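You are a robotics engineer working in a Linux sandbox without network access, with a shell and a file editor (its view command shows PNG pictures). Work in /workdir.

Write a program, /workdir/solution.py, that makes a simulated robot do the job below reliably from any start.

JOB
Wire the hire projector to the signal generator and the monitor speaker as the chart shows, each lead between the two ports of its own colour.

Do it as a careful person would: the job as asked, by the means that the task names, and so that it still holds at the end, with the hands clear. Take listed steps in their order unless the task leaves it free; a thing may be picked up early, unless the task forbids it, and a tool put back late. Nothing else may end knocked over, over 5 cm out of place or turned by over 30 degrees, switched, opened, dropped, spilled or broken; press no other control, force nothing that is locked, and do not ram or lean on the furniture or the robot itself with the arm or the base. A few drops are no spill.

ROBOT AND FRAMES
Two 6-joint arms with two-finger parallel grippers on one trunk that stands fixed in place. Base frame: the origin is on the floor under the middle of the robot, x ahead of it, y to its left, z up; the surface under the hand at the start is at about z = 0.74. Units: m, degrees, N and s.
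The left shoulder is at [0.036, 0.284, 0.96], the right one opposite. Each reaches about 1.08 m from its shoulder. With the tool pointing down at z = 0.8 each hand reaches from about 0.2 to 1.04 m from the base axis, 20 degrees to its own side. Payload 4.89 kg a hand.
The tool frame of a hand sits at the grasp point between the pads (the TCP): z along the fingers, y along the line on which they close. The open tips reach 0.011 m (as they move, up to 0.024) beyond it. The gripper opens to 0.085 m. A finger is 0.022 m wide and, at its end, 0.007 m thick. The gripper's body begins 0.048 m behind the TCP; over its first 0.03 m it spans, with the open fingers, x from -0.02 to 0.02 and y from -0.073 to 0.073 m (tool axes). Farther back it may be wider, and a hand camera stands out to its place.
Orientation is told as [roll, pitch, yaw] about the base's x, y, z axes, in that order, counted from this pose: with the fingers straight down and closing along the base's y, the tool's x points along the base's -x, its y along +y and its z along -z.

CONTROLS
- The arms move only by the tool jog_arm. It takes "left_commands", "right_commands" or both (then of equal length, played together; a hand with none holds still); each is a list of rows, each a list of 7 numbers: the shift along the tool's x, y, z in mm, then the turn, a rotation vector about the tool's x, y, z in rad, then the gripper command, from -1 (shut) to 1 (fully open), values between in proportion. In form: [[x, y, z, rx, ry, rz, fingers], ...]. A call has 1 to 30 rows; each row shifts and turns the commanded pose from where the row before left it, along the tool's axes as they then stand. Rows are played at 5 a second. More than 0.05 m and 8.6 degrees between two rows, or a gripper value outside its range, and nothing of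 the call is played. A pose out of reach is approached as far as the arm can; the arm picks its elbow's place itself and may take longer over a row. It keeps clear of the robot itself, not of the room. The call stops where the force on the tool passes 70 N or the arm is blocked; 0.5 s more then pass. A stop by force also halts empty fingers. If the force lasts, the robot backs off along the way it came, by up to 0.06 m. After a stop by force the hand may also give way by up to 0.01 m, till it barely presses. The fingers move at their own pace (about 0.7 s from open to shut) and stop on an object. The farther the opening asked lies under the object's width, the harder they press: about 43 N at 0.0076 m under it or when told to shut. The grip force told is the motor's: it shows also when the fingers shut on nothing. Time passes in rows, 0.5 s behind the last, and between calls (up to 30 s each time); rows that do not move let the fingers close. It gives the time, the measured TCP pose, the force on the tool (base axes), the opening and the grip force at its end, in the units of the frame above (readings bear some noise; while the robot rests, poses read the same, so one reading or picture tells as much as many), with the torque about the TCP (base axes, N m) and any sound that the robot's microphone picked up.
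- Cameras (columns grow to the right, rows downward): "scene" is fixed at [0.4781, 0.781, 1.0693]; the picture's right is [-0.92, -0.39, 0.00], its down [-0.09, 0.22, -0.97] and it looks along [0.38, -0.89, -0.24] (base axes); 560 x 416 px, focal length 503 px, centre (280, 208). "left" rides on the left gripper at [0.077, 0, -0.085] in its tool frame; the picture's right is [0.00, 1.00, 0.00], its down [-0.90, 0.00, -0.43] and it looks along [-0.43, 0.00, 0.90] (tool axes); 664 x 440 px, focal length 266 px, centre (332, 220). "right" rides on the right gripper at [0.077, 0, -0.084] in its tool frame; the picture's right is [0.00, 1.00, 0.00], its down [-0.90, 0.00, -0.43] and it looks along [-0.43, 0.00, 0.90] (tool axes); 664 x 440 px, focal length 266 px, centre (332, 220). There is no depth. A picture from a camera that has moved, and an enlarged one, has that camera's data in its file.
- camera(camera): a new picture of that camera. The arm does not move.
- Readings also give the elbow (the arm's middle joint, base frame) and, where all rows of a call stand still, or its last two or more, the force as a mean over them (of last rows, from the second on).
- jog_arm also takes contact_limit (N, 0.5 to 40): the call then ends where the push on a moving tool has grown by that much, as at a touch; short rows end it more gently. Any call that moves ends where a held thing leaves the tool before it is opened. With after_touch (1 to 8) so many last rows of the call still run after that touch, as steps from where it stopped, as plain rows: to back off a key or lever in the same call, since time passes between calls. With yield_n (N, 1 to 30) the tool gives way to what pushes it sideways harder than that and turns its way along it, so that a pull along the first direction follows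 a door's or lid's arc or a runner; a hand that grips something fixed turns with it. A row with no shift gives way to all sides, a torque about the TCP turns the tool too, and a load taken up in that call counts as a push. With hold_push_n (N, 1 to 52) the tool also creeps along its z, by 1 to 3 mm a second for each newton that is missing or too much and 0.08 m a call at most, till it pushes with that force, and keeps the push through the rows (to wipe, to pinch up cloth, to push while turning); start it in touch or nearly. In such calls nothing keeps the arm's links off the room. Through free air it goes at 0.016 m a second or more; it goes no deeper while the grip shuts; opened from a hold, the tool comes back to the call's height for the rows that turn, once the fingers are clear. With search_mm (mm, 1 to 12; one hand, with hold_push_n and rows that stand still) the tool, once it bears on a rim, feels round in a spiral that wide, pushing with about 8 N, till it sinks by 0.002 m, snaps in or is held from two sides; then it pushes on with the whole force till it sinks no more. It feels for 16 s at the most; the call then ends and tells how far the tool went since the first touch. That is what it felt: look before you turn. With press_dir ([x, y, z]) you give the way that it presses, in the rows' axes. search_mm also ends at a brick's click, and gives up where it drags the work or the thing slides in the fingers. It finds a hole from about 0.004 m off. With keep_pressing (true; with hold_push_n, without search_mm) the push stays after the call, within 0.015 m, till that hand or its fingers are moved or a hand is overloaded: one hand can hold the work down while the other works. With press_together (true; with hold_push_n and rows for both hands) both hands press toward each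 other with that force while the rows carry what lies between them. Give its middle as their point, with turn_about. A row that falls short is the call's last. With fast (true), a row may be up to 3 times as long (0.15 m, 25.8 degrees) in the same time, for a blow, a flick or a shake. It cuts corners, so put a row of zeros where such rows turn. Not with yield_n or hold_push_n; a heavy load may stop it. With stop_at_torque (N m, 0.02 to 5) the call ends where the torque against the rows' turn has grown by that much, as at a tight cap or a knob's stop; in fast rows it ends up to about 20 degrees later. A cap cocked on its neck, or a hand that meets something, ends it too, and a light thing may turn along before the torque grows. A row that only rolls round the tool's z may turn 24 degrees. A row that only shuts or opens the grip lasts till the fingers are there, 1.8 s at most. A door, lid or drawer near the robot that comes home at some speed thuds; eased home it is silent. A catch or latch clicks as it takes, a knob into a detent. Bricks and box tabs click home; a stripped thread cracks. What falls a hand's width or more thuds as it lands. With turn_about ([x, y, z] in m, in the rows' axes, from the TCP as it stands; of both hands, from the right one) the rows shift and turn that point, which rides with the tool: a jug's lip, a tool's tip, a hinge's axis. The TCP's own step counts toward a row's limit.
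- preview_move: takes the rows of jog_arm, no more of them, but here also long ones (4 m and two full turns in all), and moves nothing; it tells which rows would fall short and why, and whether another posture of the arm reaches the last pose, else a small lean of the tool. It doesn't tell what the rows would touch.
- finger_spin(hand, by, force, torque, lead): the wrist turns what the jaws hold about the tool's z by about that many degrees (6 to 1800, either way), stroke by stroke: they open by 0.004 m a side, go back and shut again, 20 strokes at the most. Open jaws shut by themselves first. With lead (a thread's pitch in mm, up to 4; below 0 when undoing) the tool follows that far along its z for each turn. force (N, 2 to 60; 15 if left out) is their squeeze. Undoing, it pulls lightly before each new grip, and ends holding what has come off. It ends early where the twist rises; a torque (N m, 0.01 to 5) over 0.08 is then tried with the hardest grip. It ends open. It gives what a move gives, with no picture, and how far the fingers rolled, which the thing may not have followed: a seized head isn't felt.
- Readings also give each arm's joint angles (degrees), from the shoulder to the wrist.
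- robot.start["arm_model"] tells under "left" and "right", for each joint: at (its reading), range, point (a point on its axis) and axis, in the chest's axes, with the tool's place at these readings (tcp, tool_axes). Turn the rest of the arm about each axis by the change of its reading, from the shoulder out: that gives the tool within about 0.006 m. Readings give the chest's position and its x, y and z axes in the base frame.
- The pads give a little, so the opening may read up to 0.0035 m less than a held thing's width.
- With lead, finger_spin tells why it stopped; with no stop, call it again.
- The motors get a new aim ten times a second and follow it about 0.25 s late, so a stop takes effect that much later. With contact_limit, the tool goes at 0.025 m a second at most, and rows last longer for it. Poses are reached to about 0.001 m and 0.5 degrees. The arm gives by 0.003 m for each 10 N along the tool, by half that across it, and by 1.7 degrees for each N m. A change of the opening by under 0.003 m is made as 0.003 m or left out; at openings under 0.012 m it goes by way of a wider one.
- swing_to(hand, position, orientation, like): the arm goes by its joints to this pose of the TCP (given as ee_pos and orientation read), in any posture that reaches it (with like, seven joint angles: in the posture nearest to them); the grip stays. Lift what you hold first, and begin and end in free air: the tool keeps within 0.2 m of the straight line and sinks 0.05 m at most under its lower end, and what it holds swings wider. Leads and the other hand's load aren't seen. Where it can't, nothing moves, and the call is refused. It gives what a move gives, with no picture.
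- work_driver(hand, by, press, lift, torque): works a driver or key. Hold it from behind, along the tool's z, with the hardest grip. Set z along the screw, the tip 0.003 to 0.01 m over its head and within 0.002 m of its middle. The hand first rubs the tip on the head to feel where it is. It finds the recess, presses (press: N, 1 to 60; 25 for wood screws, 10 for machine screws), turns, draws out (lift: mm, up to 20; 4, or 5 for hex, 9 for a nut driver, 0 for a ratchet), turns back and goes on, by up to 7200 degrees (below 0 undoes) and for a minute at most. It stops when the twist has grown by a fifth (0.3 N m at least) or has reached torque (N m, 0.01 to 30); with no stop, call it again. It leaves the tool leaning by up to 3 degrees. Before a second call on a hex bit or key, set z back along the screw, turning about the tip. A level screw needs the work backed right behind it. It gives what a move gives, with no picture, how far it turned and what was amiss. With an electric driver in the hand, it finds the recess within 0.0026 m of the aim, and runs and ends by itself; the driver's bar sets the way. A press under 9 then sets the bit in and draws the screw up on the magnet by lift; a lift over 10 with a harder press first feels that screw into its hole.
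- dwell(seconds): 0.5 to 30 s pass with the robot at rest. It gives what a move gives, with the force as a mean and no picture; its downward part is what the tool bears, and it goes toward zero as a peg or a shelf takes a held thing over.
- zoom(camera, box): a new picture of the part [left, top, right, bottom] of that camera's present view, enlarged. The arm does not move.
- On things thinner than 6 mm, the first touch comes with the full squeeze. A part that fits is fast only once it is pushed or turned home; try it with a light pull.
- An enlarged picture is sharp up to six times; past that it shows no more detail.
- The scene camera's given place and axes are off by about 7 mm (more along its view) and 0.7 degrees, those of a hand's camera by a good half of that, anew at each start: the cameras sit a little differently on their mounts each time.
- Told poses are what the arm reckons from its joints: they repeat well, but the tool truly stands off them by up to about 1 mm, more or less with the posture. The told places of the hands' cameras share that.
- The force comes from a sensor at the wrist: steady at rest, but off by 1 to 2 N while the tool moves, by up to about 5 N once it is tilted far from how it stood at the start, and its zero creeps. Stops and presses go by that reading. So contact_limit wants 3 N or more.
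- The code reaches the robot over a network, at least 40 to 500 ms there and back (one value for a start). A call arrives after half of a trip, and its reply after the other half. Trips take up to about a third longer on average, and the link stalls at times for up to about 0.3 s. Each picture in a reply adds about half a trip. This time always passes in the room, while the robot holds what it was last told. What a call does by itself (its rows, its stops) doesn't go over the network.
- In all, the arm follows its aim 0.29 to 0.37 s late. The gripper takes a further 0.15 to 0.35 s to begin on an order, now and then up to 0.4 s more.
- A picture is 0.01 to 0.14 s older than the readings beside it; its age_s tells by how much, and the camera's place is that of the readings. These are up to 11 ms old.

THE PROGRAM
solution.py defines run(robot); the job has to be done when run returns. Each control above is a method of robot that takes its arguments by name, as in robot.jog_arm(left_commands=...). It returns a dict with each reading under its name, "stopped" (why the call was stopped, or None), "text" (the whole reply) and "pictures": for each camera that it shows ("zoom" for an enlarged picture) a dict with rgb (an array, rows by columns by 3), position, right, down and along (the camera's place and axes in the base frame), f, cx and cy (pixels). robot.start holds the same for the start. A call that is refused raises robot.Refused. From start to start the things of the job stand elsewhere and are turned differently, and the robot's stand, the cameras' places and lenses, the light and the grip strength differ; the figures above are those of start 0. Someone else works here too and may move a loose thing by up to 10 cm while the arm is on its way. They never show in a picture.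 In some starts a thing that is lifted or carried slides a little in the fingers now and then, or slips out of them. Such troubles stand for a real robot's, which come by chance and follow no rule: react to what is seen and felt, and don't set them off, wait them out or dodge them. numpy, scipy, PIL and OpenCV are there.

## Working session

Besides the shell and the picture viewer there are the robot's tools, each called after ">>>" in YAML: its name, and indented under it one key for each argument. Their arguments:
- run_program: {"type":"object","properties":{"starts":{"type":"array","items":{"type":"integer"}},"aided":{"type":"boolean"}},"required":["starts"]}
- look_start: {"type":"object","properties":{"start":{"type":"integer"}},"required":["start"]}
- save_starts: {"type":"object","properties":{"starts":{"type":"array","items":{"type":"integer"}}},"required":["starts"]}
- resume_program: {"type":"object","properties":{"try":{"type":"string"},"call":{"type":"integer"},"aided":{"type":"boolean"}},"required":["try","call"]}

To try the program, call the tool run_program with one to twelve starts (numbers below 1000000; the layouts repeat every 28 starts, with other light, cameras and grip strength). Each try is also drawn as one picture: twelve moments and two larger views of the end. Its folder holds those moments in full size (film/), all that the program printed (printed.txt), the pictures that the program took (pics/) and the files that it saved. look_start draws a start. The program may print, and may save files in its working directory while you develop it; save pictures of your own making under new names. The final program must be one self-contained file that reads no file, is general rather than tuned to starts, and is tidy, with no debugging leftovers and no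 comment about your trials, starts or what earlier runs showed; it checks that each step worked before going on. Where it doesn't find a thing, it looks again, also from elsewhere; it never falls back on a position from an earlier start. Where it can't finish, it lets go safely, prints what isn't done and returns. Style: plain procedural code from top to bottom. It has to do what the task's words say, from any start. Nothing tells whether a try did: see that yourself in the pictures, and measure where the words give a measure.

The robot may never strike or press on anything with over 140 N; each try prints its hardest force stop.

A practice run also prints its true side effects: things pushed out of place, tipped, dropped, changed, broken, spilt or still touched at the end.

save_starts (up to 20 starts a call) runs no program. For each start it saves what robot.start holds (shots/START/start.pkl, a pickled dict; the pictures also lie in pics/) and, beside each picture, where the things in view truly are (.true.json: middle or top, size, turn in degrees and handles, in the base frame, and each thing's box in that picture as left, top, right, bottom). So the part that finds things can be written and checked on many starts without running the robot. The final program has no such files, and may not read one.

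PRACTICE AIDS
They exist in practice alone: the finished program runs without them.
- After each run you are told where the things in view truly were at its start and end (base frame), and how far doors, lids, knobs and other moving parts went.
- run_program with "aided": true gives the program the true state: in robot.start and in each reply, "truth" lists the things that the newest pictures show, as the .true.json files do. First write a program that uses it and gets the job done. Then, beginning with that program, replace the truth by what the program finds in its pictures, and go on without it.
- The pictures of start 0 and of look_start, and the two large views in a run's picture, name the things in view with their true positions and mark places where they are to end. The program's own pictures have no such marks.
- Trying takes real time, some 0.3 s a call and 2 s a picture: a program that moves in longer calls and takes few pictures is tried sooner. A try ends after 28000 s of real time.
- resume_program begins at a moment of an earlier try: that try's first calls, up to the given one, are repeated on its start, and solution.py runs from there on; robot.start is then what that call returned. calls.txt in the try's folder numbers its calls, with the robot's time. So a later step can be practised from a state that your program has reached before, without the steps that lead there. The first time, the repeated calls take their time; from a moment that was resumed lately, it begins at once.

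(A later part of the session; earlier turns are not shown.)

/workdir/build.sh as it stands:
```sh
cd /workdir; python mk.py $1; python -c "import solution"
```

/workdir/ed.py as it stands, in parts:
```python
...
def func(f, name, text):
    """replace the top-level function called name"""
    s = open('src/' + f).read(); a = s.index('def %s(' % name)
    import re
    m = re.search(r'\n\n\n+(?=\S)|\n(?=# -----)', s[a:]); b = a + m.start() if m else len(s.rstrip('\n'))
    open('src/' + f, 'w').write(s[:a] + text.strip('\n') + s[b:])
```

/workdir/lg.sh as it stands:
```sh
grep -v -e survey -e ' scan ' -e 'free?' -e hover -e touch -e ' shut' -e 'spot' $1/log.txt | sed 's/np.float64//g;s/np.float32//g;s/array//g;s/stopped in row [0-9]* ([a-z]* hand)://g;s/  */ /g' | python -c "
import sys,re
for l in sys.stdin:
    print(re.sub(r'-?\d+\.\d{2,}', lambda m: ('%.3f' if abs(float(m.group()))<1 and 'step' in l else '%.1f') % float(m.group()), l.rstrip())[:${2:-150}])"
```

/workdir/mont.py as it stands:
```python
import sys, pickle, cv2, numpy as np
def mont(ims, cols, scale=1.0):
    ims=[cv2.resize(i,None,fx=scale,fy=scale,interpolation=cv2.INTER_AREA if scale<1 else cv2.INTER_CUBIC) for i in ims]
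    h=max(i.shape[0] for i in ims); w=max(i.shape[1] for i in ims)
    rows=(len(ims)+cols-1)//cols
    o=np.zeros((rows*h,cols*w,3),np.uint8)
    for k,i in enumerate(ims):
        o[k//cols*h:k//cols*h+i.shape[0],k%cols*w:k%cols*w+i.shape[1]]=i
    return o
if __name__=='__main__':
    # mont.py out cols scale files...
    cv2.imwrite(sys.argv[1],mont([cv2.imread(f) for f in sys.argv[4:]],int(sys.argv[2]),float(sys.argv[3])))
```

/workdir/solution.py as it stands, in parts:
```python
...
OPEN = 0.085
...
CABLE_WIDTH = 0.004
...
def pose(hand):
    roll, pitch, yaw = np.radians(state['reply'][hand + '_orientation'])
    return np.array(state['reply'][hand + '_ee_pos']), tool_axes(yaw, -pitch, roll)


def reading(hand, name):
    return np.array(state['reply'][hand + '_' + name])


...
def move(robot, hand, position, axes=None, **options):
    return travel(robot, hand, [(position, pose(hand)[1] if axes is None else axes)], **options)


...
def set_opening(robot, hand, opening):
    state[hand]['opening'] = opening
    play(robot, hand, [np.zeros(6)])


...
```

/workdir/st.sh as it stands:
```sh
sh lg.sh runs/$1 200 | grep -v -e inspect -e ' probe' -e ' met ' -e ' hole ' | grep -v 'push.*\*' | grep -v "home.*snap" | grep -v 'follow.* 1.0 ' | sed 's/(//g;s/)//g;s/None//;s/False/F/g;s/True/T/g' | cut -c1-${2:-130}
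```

View /workdir/runs/028_start109/film.png

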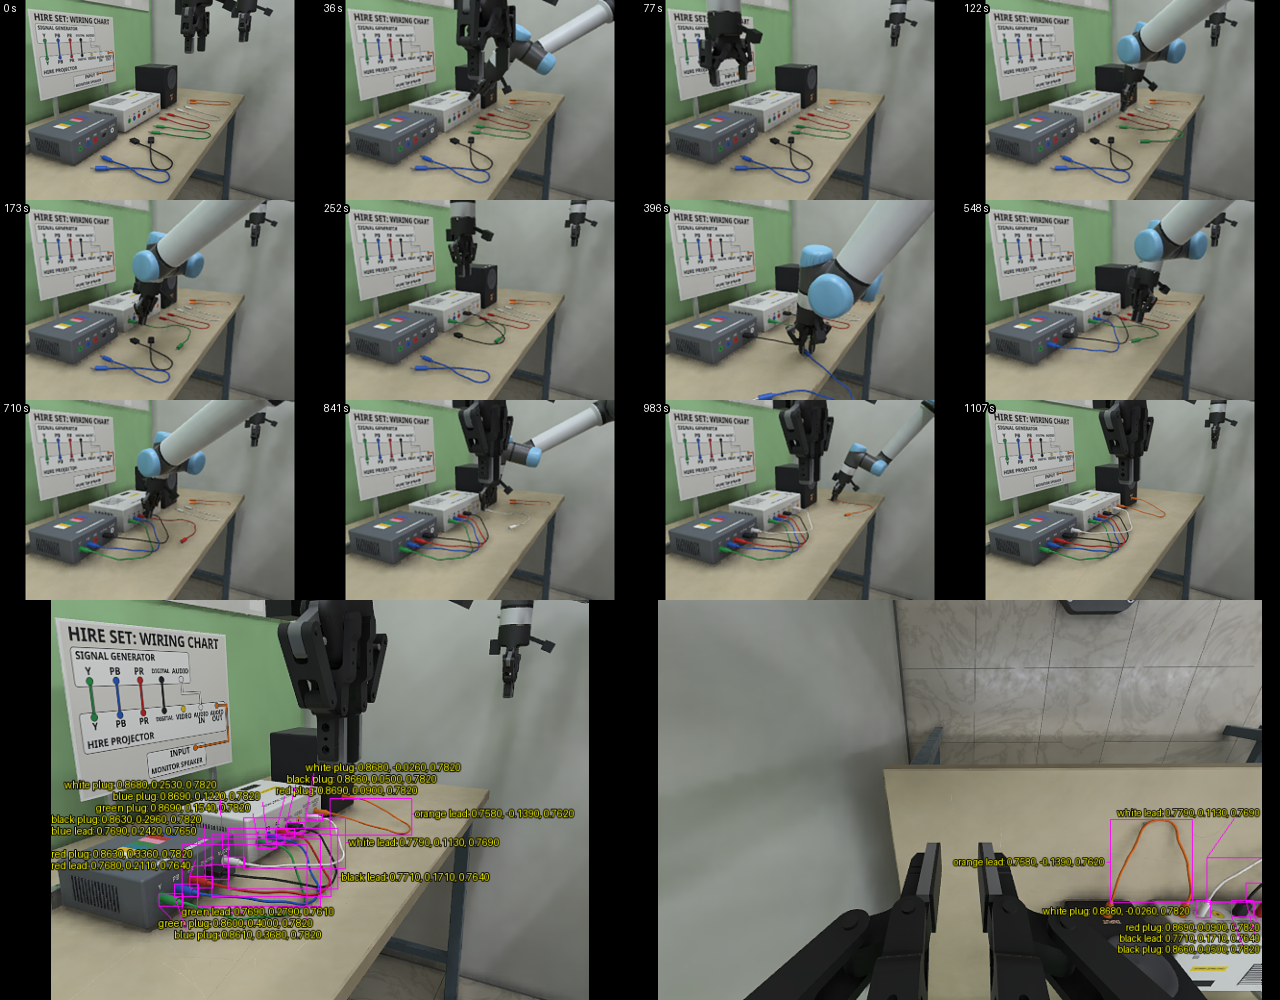

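```bash
cd /workdir && sh st.sh 028_start65 170 | sed -n 1,110p; cat show.py
```

```text
[9 p3] REACH ['left hand out of reach, approached as far as the arm can: row 3 row 3: joint 3 at its end 1 is at the shoulder; short by 0.0 m and 3.0 degrees']
[10 p3] SHORT [-0.0 -0.0 -0.0] time_s: 10.5
left_ee_pos: [0.9, -0.1, 0.9]
left_orientation: [-0.4, -11.7, 20.4]
left_force: [-0.8, -0.4, -0.2]
left_wrist_torque: [0.1, -0.1, 0.0]
left_finger_gap: 0.1
left_gripper_force: 0.0
left_joint angles: [26.7, 79.6, 0.0, 1.2, 89.1, 98.2, 46.5]
left_elbow: [0.4, 0.2, 1.0]
left hand out of reach, approached as far as the arm can: row 3 row 3: joint 3 at its end 1 is at the shoulder; short by 0.0 m and 3.0 degrees
right_ee_pos: [0.6, -0.5, 1.0]
right_orientation: [-0.1, 0.0, 0.0]
right_force: [-0.2, -0.8, -0.3]
right_wrist_torque: [0.1, -0.0, -0.0]
right_finger_gap: 0.1
right_gripper_force: 0.1
right_joint angles: [-24.9, 0.0, 0.0, 105.2, 105.3, 90.1, -24.8]
right_elbow: [0.1, -0.4, 1.4]
left joints allow a turn about the tool's z of: [220.0, -120.0]
chest position: [-0.0, 0.0, 1.0]
chest axes: [[1.0, 0.0, 0.0], [0.0, 1.0, 0.0], [0.0, 0.0, 1.0]]
[70 p21] step green black 0 [ 0.823, -0.041, -0.399], 'generator', F 'right', 0.012, 0.008, F, 0
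[102 p25] step green black 0 [ 0.735, -0.070, 0.142], 'projector', T 'right', 0.012, 0.008, F, 0
[142 p28] step red black 0 [ 0.786, -0.143, -0.188], 'generator', F 'right', 0.012, 0.008, F, 0
[184 p35] step black  0 [ 0.775, 0.012, -0.463], 'projector', T 'right', 0.021, 0.008, F, 0
[222 p37] search [ 2.6 -0.7 0.1 ] [-0.1 0.2 -1.2] [ -2.2 -14. 1. ] set
[246 p38] step black  0 [ 0.821, 0.066, -0.000], 'generator', T 'left', 0.021, 0.008, F, 0
[283 p41] step blue  0 [0.754, 0.143 , 0.223], 'projector', F 'left', 0.012, 0.008, F, 0
[316 p45] top? 0
[316 p45] step green blue 0 [0.715, 0.009 , 1.1], 'generator', F 'left', 0.004, 0.040, F, 0
[323 p47] cable 0.8 1.7e-14
[348 p48] HEARD jog_arm ['heard: thud']
[373 p53] top? 0
[373 p53] step green blue 0 [0.812, 0.060, 0.310], 'generator', F 'left', 0.012, 0, F, 0.004
[405 p57] step blue  0 [0.741, 0.200, 0.229], 'generator', T 'left', 0.012, 0.008, F, 0
[449 p60] top? 0
[449 p60] step blue  0 [ 0.651, -0.016, -1.1], 'projector', T 'right', 0.004, 0.075, F, 0
[456 p62] cable 0.8 1.7e-14
[463 p62] TROUBLE the fingers stand 0.0 mm apart on the blue lead
[482 p65] follow projector 0.9 [ 0.7 -0. 0. ] 0
[520 p75] top? 0.4
[520 p75] step blue  0 [ 0.651, -0.016, -1.5], 'projector', T 'right', 0.012, 0, F, 0.004
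[549 p79] step blue  0 [ 0.684, -0.017, -1.1 ], 'projector', T 'right', 0.012, 0.008, F, 0
[599 p83] top? 0.0
[599 p83] step green  0 [0.738, 0.073, 0.821], 'generator', T 'left', 0.004, 0.055, F, 0
[605 p85] cable 0.8 1.7e-14
[609 p85] TROUBLE the fingers came down on something beside the green lead
[624 p88] follow projector 0.9 [ 0.7 -0. 0. ] 0
[664 p98] top? 0
[664 p98] step green  0 [0.742, 0.072, 0.783], 'generator', T 'left', 0.004, 0.060, F, 0
[671 p100] cable 0.8 1.7e-14
[697 p102] step green  0 [0.666, 0.082, 0.836], 'generator', T 'left', 0.012, 0.008, F, 0
[748 p105] step red  0 [ 0.716, -0.196, 0.158], 'projector', F 'right', 0.012, 0.008, F, 0
[777 p109] step red  0 [ 0.651, -0.143 , 0.326], 'generator', F 'right', 0.012, 0.008, F, 0
[809 p113] step red  0 [ 0.673, -0.234, -0.132], 'projector', T 'right', 0.012, 0.008, F, 0
[859 p116] step red  0 [ 0.677 , -0.003, 1.3], 'generator', T 'left', 0.012, 0.008, F, 0
[907 p119] step white  0 [ 0.757, -0.315, 0.547], 'generator', F 'right', 0.012, 0.008, F, 0
[941 p123] step white  0 [ 0.788, -0.363, 0.001], 'projector', T 'right', 0.012, 0.008, F, 0
[982 p126] step white  0 [ 0.674, -0.159, 1.3], 'generator', T 'right', 0.012, 0.008, F, 0
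[1033 p129] step orange  0 [ 0.757, -0.462, -0.000], 'projector', F 'right', 0.012, 0.008, F, 0
[1068 p133] step orange  0 [ 0.757, -0.521, -0.073 ], 'speaker', T 'right', 0.012, 0.011, F, 0
[1113 p136] step orange  0 [ 0.675, -0.307, 1.2], 'projector', T 'right', 0.012, 0.008, F, 0
[1169 p141] follow projector 0.9 [ 0.7 -0. 0. ] 0
import sys, glob, cv2
from mont import mont
# show.py cols scale run:k,k,a-b  (k-th picture that the program took)
def pics(d): return sorted([f for f in glob.glob('runs/%s/pics/*.png' % d) if not f.split('/')[-1].startswith('000_')], key=lambda f: int(f.split('/')[-1].split('_')[0]))
if __name__ == '__main__':
    ims = []
    for a in sys.argv[3:]:
        d, ns = a.split(':'); fs = pics(d)
        for part in ns.split(','):
            lo, hi = (part.split('-') * 2)[:2]
            for n in range(int(lo), min(int(hi), len(fs)) + 1):
                im = cv2.resize(cv2.imread(fs[n - 1]), (664, 440))[::-1, ::-1].copy(); cv2.putText(im, '%s p%d' % (d.split('start')[1], n), (5, 30), 0, 1, (0, 255, 255), 2); ims.append(im)
    cv2.imwrite('v/a.png', mont(ims, int(sys.argv[1]), float(sys.argv[2])))
```

```bash
cd /workdir && grep -h -c thud runs/02[0-8]_*/log.txt | paste -sd' '; grep -l thud runs/02[0-8]_*/log.txt; grep -h thud runs/02[0-8]_*/log.txt | cut -c1-100 | head -20
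```

```text
0 0 0 0 0 3 0 0 0 0 0 0 0 0 0 8 0 0 0 0 0 0 0 0 0 0 0 0 8 0 0 0 0 0 0 8 0 0 1 0 0 0 0 0 2 0 0 0 0 0
runs/020_start37/log.txt
runs/024_start57/log.txt
runs/025_start61/log.txt
runs/025_start81/log.txt
runs/026_start81/log.txt
runs/028_start65/log.txt
[402 p46] HEARD jog_arm ['heard: thud']
[556 p61]    home blue projector right {'thud', 'snap'} [2.2007 0.0493 1.    ] [  0.  -14.9   0.2]
[606 p65]    home blue generator left {'thud', 'snap'} [ 0.0433 -0.1961  0.3   ] [  0.2 -14.6  -0.2]
[297 p41] HEARD jog_arm ['heard: thud']
[384 p52]    home blue generator left {'snap', 'thud'} [ 3.1085 -0.2271  0.    ] [  0.  -14.2  -2.3]
[450 p59]    home blue projector left {'snap', 'thud'} [ 3.596   0.0556 -0.5   ] [ -0.1 -15.   -0.1]
[525 p66]    home green generator left {'snap', 'thud'} [ 2.4512 -0.1804  0.    ] [  0.1 -14.7  -2.3
[606 p73]    home red projector right {'snap', 'thud'} [ 1.743  -1.0856  0.2   ] [  0.1 -14.7   0.1]
[657 p76]    home red generator left {'snap', 'thud'} [ 1.6492  0.1745 -0.5   ] [ -0.1 -15.1  -2.2]
[737 p83]    home white projector right {'snap', 'thud'} [ 2.1094 -0.6948 -0.1   ] [ -0.1 -14.8   0.
[791 p86]    home white generator left {'snap', 'thud'} [ 3.6539 -0.4882 -0.1   ] [  0.1 -14.7  -2.3
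[568 p77] HEARD jog_arm ['heard: thud']
[628 p84]    home green generator left {'thud'} [-2.4378 -0.0754  0.3   ] [  0.2 -15.   -0.4]
[727 p91]    home red projector right {'thud', 'snap'} [ 2.5982 -0.5427  0.3   ] [  0.1 -14.4   0.4]
[779 p94]    home red generator left {'thud', 'snap'} [ 3.5714 -0.0273 -0.2   ] [ -0.2 -14.4  -0.5]
[858 p101]    home white projector right {'thud', 'snap'} [ 4.0333 -0.1119  1.7   ] [  0.1 -14.7  -0
[908 p104]    home white generator left {'thud', 'snap'} [ 5.0815  0.2907 -0.8   ] [ -0.4 -15.1  -0.
[986 p111]    home orange speaker right {'thud', 'snap'} [ 3.6754  0.1602 -0.1   ] [  0.1 -23.7  -0.
[1027 p114]    home orange projector right {'thud', 'snap'} [ 3.8824 -0.0328  0.1   ] [  0.  -14.6  
[529 p85] HEARD jog_arm ['heard: thud']
```

```bash
cd /workdir && awk '/ 3[2-5][0-9]\.[0-9]/' runs/028_start65/calls.txt | cut -c1-200 | head -30; grep -n -e 'spot' -e touch -e shut runs/028_start65/log.txt | sed -n 10,26p | cut -c1-150; python show.py 3 0.65 028_start65:44-52
```

```text
184 322.7 s jog_arm
185 322.9 s zoom
186 324.2 s jog_arm
187 326.7 s jog_arm
188 327.7 s jog_arm
189 329.5 s jog_arm
190 332.4 s jog_arm
191 341.5 s jog_arm
192 343.1 s jog_arm
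193 344.6 s jog_arm
194 345.8 s jog_arm
195 348.5 s jog_arm
196 348.7 s zoom
197 351.1 s jog_arm
198 351.2 s zoom
199 355.5 s jog_arm
200 358.2 s jog_arm
201 358.3 s zoom
53:[195 p36]    shut 21.2 45.1 766.5
64:[254 p39]    touch [-0.0105 -0.101   0.0026]
65:[256 p39]    shut 21.2 44.9 766.5
73:[286 p42]    spot [ 0.6546 -0.014  -0.8   ] wish [ 0.6746 -0.014 ] 2.052
75:[293 p43]    touch [0.9325 0.4606 0.6026]
76:[296 p43]    shut 12.2 44.9 767
80:[318 p46]    spot [0.6746 0.0634 0.55  ] wish [0.6737 0.0634] 0.08693
82:[327 p47]    touch [ 0.1444 -0.3242  0.8   ]
83:[330 p47]    shut 2.9 44.9 765.2
89:[375 p54]    spot [0.6746 0.0634 0.55  ] wish [0.6737 0.0634] 0.08693
91:[382 p55]    touch [ 0.1164  0.4873 -0.7   ]
92:[384 p55]    shut 11.9 44.9 767.5
96:[413 p58]    touch [ 0.0684 -0.3493  0.6026]
97:[415 p58]    shut 11.9 44.3 767.1
106:[451 p61]    spot [ 0.6846  0.0142 -0.7556] wish [ 0.6746 -0.0158] 9.964
108:[460 p62]    touch [-0.5204 -0.2311  2.5   ]
109:[463 p62]    shut 0 36.2 766.9
```

View /workdir/v/a.png

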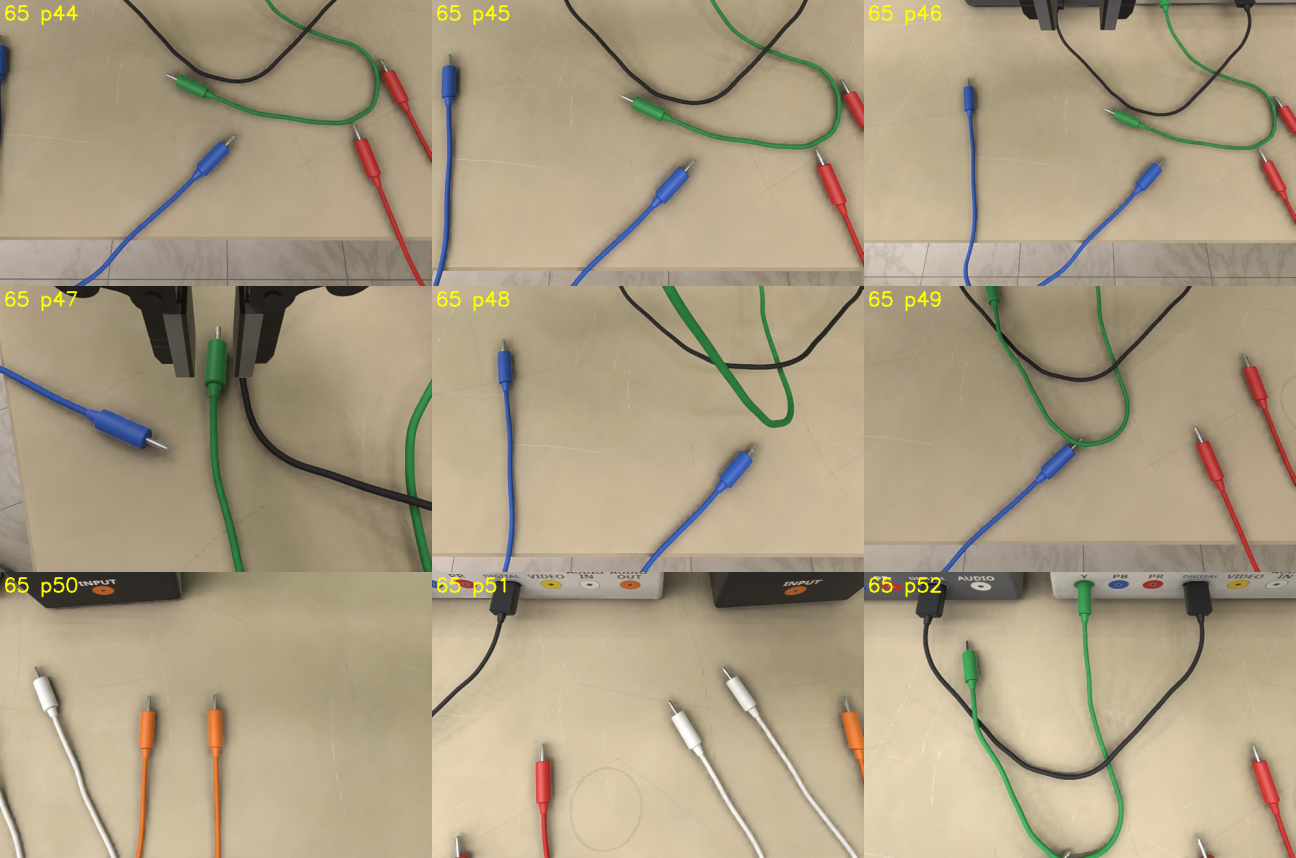

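```bash
cd /workdir && for r in 020_start37 024_start57 025_start61 025_start81; do echo == $r; grep -B9 -A2 'HEARD.*thud' runs/$r/log.txt | grep -v -e 'free?' -e 'top?' | cut -c1-190; done; echo; echo cable holds:; grep -h 'step .*0.004, 0\.[0-9]' runs/02[0458]_*/log.txt | wc -l; echo all steps; grep -h '] step ' runs/02[0458]_*/log.txt | wc -l
```

```text
== 020_start37
[342 p43]    hover 0.8147 [2.6361 0.219 ] -0.2403
[346 p43]    touch [0.0353 0.074  0.4026]
[349 p43]    shut 12.4 40.7 767
[370 p45] step green blue 0 (array([0.7141, 0.0059, 1.1347]), 'generator', False) ('left', 0.004, 0.04, False, 0)
[373 p46]    spot [0.6754 0.0647 0.55  ] wish [0.6772 0.0647] 0.1721
[382 p46]    touch [ 1.0055 -0.049   0.9   ]
[385 p46]    shut 2.9 40.8 765.2
[402 p46] HEARD jog_arm ['heard: thud']
[407 p48] step green blue 0 (array([0.7983, 0.1131, 0.4688]), 'generator', False) ('left', 0.012, 0.007997038133351213, False, 0)
== 024_start57
[239 p37]    hover 0.8434 [1.3731 0.571 ] -0.2326
[243 p37]    touch [ 0.206  -0.1311 -0.1974]
[245 p37]    shut 12.4 37.3 766.5
[264 p39] step green blue 0 (array([0.709 , 0.0994, 1.1484]), 'generator', False) ('left', 0.004, 0.04, False, 0)
[267 p40]    spot [0.6722 0.1631 0.55  ] wish [0.6716 0.1631] 0.06228
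[275 p40]    touch [0.4103 0.2338 0.1   ]
[277 p40]    shut 2.7 38 764.7
[297 p41] HEARD jog_arm ['heard: thud']
[317 p45] scan 3 ['green'] {'green': [[0.92, 0.8, 0.16, 0.24]]}
== 025_start61
[520 p73]    probe True [-1.4  0.1  0.2]
[529 p73]    push 0.0^0.0:2,-1,1 1.5^-0.1:7,-0,1 3.8^-0.3:6,-1,2 4.6^0.1:9,0,1 6.1^-0.5:13,1,1 6.6^-0.3:15,1,0 7.5^0.2:18,1,1 10.7^-0.1:15,0,1* [-17.6  -0.9   0.4]
[530 p73]    home green projector left {'snap'} [ 4.4326 -0.5166  0.7   ] [ -0.1 -14.8  -0.3]
[537 p75] step green None 0 (array([0.704 , 0.1106, 1.2177]), 'generator', True) ('left', 0.004, 0.04, False, 0)
[539 p76]    spot [0.6732 0.1642 0.55  ] wish [0.6743 0.1642] 0.617
[547 p76]    touch [0.4014 0.2429 0.2   ]
[550 p76]    shut 2.7 32.6 764.5
[568 p77] HEARD jog_arm ['heard: thud']
[587 p81] scan 3 ['green'] {'green': [[0.9, 0.81, 0.14, 0.26]]}
== 025_start81
[458 p78]    touch [ 0.647  -0.2993  0.8   ]
[460 p78]    shut 2.9 32.7 765.5
[498 p82] scan 3 ['black'] {'black': [[0.78, 0.81, 0.17, -0.08]]}
[501 p83] step black None 0 (array([ 0.8097,  0.1693, -0.0827]), 'generator', True) ('left', 0.004, 0.04, False, 0)
[503 p84]    spot [0.695  0.1593 0.5411] wish [0.6716 0.1693] 5.108
[510 p84]    touch [-0.3103  0.0432  1.1   ]
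[513 p84]    shut 2.4 32.5 765.3
[529 p85] HEARD jog_arm ['heard: thud']
[595 p101] scan 15 ['black'] {'black': [[0.49, 0.78, 0.15, 0.21]]}
[599 p102] step black None 0 (array([0.7817, 0.1543, 0.2865]), 'generator', True) ('left', 0.004, 0.07, False, 0)
[603 p103]    spot [0.685 0.151 0.5  ] wish [0.6716 0.161 ] 3.119
[610 p103]    touch [-0.2632  0.0653  1.    ]
[613 p103]    shut 1.9 33 765.5
[625 p103] HEARD jog_arm ['heard: thud']

cable holds:
69
all steps
906
```

```bash
cd /workdir && cat resume.py; cat body1.py; cat ed.py
```

```text
"""resume.py RUN 'seated expr' bodyfile : builds a solution.py that goes on from the middle of an earlier try (practice only)."""
import sys, re, pickle, subprocess, numpy as np
from numpy import array
subprocess.run('sh build.sh', shell=True, check=True)
err = {}
for l in open('runs/%s/log.txt' % sys.argv[1]):
    m = re.match(r'\[\d+ p\d+\] survey (\w+) \d+ \S+ \[(.*?)\] (\S+) (\{.*\})', l)
    if m: err[m[1]] = (np.array(m[2].split(), float) / 1000).tolist(); panels = {k: v.tolist() for k, v in eval(m[4]).items()}; z = float(m[3])
model = pickle.load(open('shots/0/start.pkl', 'rb'))['arm_model']
open('solution.py', 'a').write('''
def run(robot):
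    robot = Watched(robot)
    reply = robot.jog_arm(left_commands=[[0, 0, 0, 0, 0, 0, 2 * 0.023 / OPEN - 1]], right_commands=[[0, 0, 0, 0, 0, 0, 2 * 0.023 / OPEN - 1]])
    robot.start = dict(reply, arm_model=%r, pictures={h: robot.camera(camera=h)['pictures'][h] for h in SIDE})
    prepare(robot)
    state.update(panels={k: np.array(v) for k, v in %r.items()}, port_z=%r, seated={(d, c) for c in %s for d in LEADS[c]})
    for h, e in %r.items():
        state[h].update(error=np.array(e), opening=0.023)
    for d in PANELS:
        follow_panel(robot, d)
''' % (model, panels, z, sys.argv[2], err) + ''.join('    ' + l for l in open(sys.argv[3])))
state['seated'] = {('projector', 'green'), ('projector', 'black')}
for k in range(2):
    table = look_for_plugs(robot, 'left', np.array([0.70, 0.17]))
    plug = loose_plugs('black')[0]
    debug('plug', plug, [float(outline_fit(table, 'black', plug, h)) for h in (0.0105, 0.006)])
    tilt = TILT['generator']
    hold = {'hand': 'left', 'colour': 'black', 'plug': plug, 'place': ahead(plug, -grip_back(tilt)), 'tilt': tilt, 'width': 0.021, 'behind': grip_back(tilt), 'backward': False, 'raised': 0}
    try:
        take(robot, hold)
        plug_in(robot, hold, 'generator')
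        break
    except Trouble as t:
        debug('TROUBLE', t); give_up(robot, 'left')
look_for_plugs(robot, 'left', np.array([0.75, 0.2]))
def sub(f, a, b):
    s = open('src/' + f).read(); assert s.count(a) == 1, (f, a, s.count(a)); open('src/' + f, 'w').write(s.replace(a, b))
def func(f, name, text):
    """replace the top-level function called name"""
    s = open('src/' + f).read(); a = s.index('def %s(' % name)
    import re
    m = re.search(r'\n\n\n+(?=\S)|\n(?=# -----)', s[a:]); b = a + m.start() if m else len(s.rstrip('\n'))
    open('src/' + f, 'w').write(s[:a] + text.strip('\n') + s[b:])
```

```bash
cd /workdir && cp -r src src_v6 && cat > src/exp5.py <<'EOF'
import re
W = 0.0109
def run(robot):
    g = 2 * W / 0.085 - 1
    def shot(tag, r):
        print(tag, r['time_s'], r['left_ee_pos'], r['left_finger_gap'], r['left_force'], re.findall('heard.*', r['text']))
        robot.zoom(camera='scene', box=[150, 170, 430, 378])
    shot('held', robot.start)
    shot('open', robot.jog_arm(left_commands=[[0, 0, 0, 0, 0, 0, g]]))
    shot('up60', robot.jog_arm(left_commands=[[0, 0, -30, 0, 0, 0, g]] * 2))
    shot('up140', robot.jog_arm(left_commands=[[0, 0, -40, 0, 0, 0, g]] * 2))
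    shot('up220', robot.jog_arm(left_commands=[[0, 0, -40, 0, 0, 0, g]] * 2))
    shot('wait', robot.dwell(seconds=1))
EOF
cp src/exp5.py solution.py
```

```text
(no output)
```

>>> resume_program:
  try: "028_start65"
  call: 192

```text
start 65: the program ran to its end; ended at 352 s after 11 calls; force stops 0; side effects: set green lead is still touched; picture: runs/029_start65/film.png
truly, at the start (base frame, m): green lead middle [0.712, -0.024, 0.743]; green plug middle [0.825, -0.042, 0.746], turned -113.0 degrees; green plug middle [0.812, -0.099, 0.746], turned -115.0 degrees; blue lead middle [0.635, 0.147, 0.743]; blue plug middle [0.742, 0.202, 0.746], turned -77.0 degrees; blue plug middle [0.755, 0.143, 0.746], turned -77.0 degrees; red lead middle [0.669, -0.151, 0.743]; red plug middle [0.789, -0.143, 0.746], turned -101.0 degrees; red plug middle [0.777, -0.202, 0.746], turned -101.0 degrees; black lead middle [0.698, 0.09, 0.745]; black plug middle [0.821, 0.066, 0.746], turned -104.0 degrees; black plug middle [0.775, 0.012, 0.746], turned -115.0 degrees; white lead middle [0.675, -0.4, 0.743]; white plug middle [0.759, -0.314, 0.746], turned -59.0 degrees; white plug middle [0.79, -0.365, 0.746], turned -59.0 degrees; orange lead middle [0.644, -0.493, 0.743]
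truly, at the end (base frame, m): green lead middle [0.7, -0.026, 0.863]; green plug middle [0.667, 0.075, 0.953], turned -66.0 degrees; green plug middle [0.868, -0.046, 0.782], turned -90.0 degrees; blue lead middle [0.603, 0.127, 0.741]; blue plug middle [0.743, 0.2, 0.746], turned -77.0 degrees; blue plug middle [0.654, -0.014, 0.746], turned -137.0 degrees; red lead middle [0.582, -0.212, 0.736]; red plug middle [0.654, -0.141, 0.746], turned -73.0 degrees; red plug middle [0.719, -0.195, 0.746], turned -81.0 degrees; black lead middle [0.771, -0.026, 0.794]; black plug middle [0.864, 0.093, 0.782], turned -90.0 degrees; black plug middle [0.865, -0.15, 0.782], turned -91.0 degrees; white lead middle [0.675, -0.4, 0.743]; white plug middle [0.759, -0.314, 0.746], turned -59.0 degrees; white plug middle [0.79, -0.365, 0.746], turned -59.0 degrees; orange lead middle [0.644, -0.493, 0.743]
held 343.1 [0.6416, 0.0429, 0.7658] 0.0029 [0.6, 0.1, 0.2] []
open 344.8 [0.6416, 0.0429, 0.7658] 0.0108 [0.3, -0.1, -0.3] []
up60 346.4 [0.6409, 0.0435, 0.826] 0.0108 [0.6, -0.3, -0.2] []
up140 347.9 [0.6413, 0.0435, 0.9057] 0.0108 [-0.1, 0.2, -0.4] []
up220 349.4 [0.6411, 0.0437, 0.986] 0.0108 [0.2, 0.1, -0.7] []
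wait 351.4 [0.6411, 0.0436, 0.9858] 0.0108 [0.1, -0.1, -0.8] []
```

```bash
cd /workdir && python - <<'EOF'
import cv2, glob
from mont import mont
fs = sorted(glob.glob('runs/029_start65/pics/*zoom*.png'))
print(fs)
cv2.imwrite('v/a.png', mont([cv2.resize(cv2.imread(f), (664, 493)) for f in fs[-6:]], 3, 0.65))
EOF
sed -i 's/^W = .*/W = 0.020/' solution.py
```

```text
['runs/029_start65/pics/229_zoom.png', 'runs/029_start65/pics/232_zoom.png', 'runs/029_start65/pics/234_zoom.png', 'runs/029_start65/pics/236_zoom.png', 'runs/029_start65/pics/238_zoom.png', 'runs/029_start65/pics/240_zoom.png']
```

View /workdir/v/a.png

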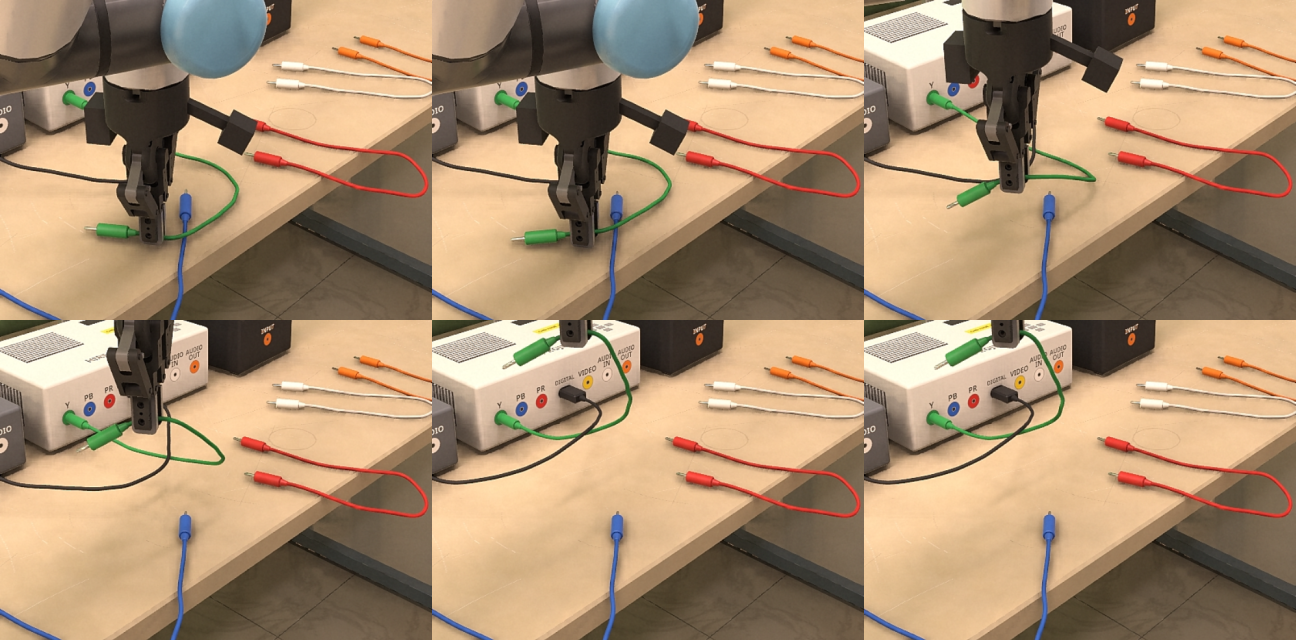

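>>> resume_program:
  try: "028_start65"
  call: 192

```text
start 65: the program ran to its end; ended at 352 s after 11 calls; force stops 0; side effects: none; picture: runs/030_start65/film.png
truly, at the start (base frame, m): green lead middle [0.712, -0.024, 0.743]; green plug middle [0.825, -0.042, 0.746], turned -113.0 degrees; green plug middle [0.812, -0.099, 0.746], turned -115.0 degrees; blue lead middle [0.635, 0.147, 0.743]; blue plug middle [0.742, 0.202, 0.746], turned -77.0 degrees; blue plug middle [0.755, 0.143, 0.746], turned -77.0 degrees; red lead middle [0.669, -0.151, 0.743]; red plug middle [0.789, -0.143, 0.746], turned -101.0 degrees; red plug middle [0.777, -0.202, 0.746], turned -101.0 degrees; black lead middle [0.698, 0.09, 0.745]; black plug middle [0.821, 0.066, 0.746], turned -104.0 degrees; black plug middle [0.775, 0.012, 0.746], turned -115.0 degrees; white lead middle [0.675, -0.4, 0.743]; white plug middle [0.759, -0.314, 0.746], turned -59.0 degrees; white plug middle [0.79, -0.365, 0.746], turned -59.0 degrees; orange lead middle [0.644, -0.493, 0.743]
truly, at the end (base frame, m): green lead middle [0.703, -0.054, 0.755]; green plug middle [0.653, 0.081, 0.747], turned -16.0 degrees; green plug middle [0.868, -0.046, 0.782], turned -90.0 degrees; blue lead middle [0.603, 0.127, 0.741]; blue plug middle [0.743, 0.2, 0.746], turned -77.0 degrees; blue plug middle [0.655, -0.013, 0.746], turned -137.0 degrees; red lead middle [0.582, -0.212, 0.736]; red plug middle [0.654, -0.141, 0.746], turned -73.0 degrees; red plug middle [0.719, -0.195, 0.746], turned -81.0 degrees; black lead middle [0.77, -0.029, 0.765]; black plug middle [0.864, 0.093, 0.782], turned -90.0 degrees; black plug middle [0.865, -0.15, 0.782], turned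 -91.0 degrees; white lead middle [0.675, -0.4, 0.743]; white plug middle [0.759, -0.314, 0.746], turned -59.0 degrees; white plug middle [0.79, -0.365, 0.746], turned -59.0 degrees; orange lead middle [0.644, -0.493, 0.743]
held 343.1 [0.6416, 0.0429, 0.7658] 0.0029 [0.6, 0.1, 0.2] []
open 344.9 [0.6416, 0.0429, 0.7657] 0.0194 [0.4, 0.1, 0.1] []
up60 346.4 [0.6408, 0.0437, 0.8262] 0.0194 [0.5, -0.4, 0.1] []
up140 347.9 [0.6411, 0.0435, 0.9056] 0.0194 [-0.1, 0.1, -0.1] []
up220 349.4 [0.6412, 0.0436, 0.9862] 0.0194 [-0.2, -0.3, -0.1] []
wait 351.4 [0.6412, 0.0435, 0.9861] 0.0194 [-0.3, -0.4, -0.3] []
```

```bash
cd /workdir && cat > e1.py <<'EOF'
from ed import *
func('70_handle.py', 'let_go', '''
def let_go(robot, hand):
    """Open the fingers and draw them away along their length. A springy cable would wedge in a narrow opening."""
    gap = float(reading(hand, 'finger_gap'))
    set_opening(robot, hand, min(gap + (0.008 if gap > CABLE_WIDTH else 0.022), OPEN))
    position, axes = pose(hand)
    move(robot, hand, position - 0.06 * axes[:, 2])
''')
EOF
python e1.py && sh build.sh final && python lint.py; awk 'length>120' solution.py; grep -n -i -e debug -e 'trace\b' -e 'open(' -e truth solution.py; grep -n -A7 'def let_go' solution.py; wc -l solution.py; md5sum solution.py
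```

```text
unused top run
867:def let_go(robot, hand):
868-    """Open the fingers and draw them away along their length. A springy cable would wedge in a narrow opening."""
869-    gap = float(reading(hand, 'finger_gap'))
870-    set_opening(robot, hand, min(gap + (0.008 if gap > CABLE_WIDTH else 0.022), OPEN))
871-    position, axes = pose(hand)
872-    move(robot, hand, position - 0.06 * axes[:, 2])
873-
874-
1289 solution.py
0ff916904e4ae24412405d828d343536  solution.py
```

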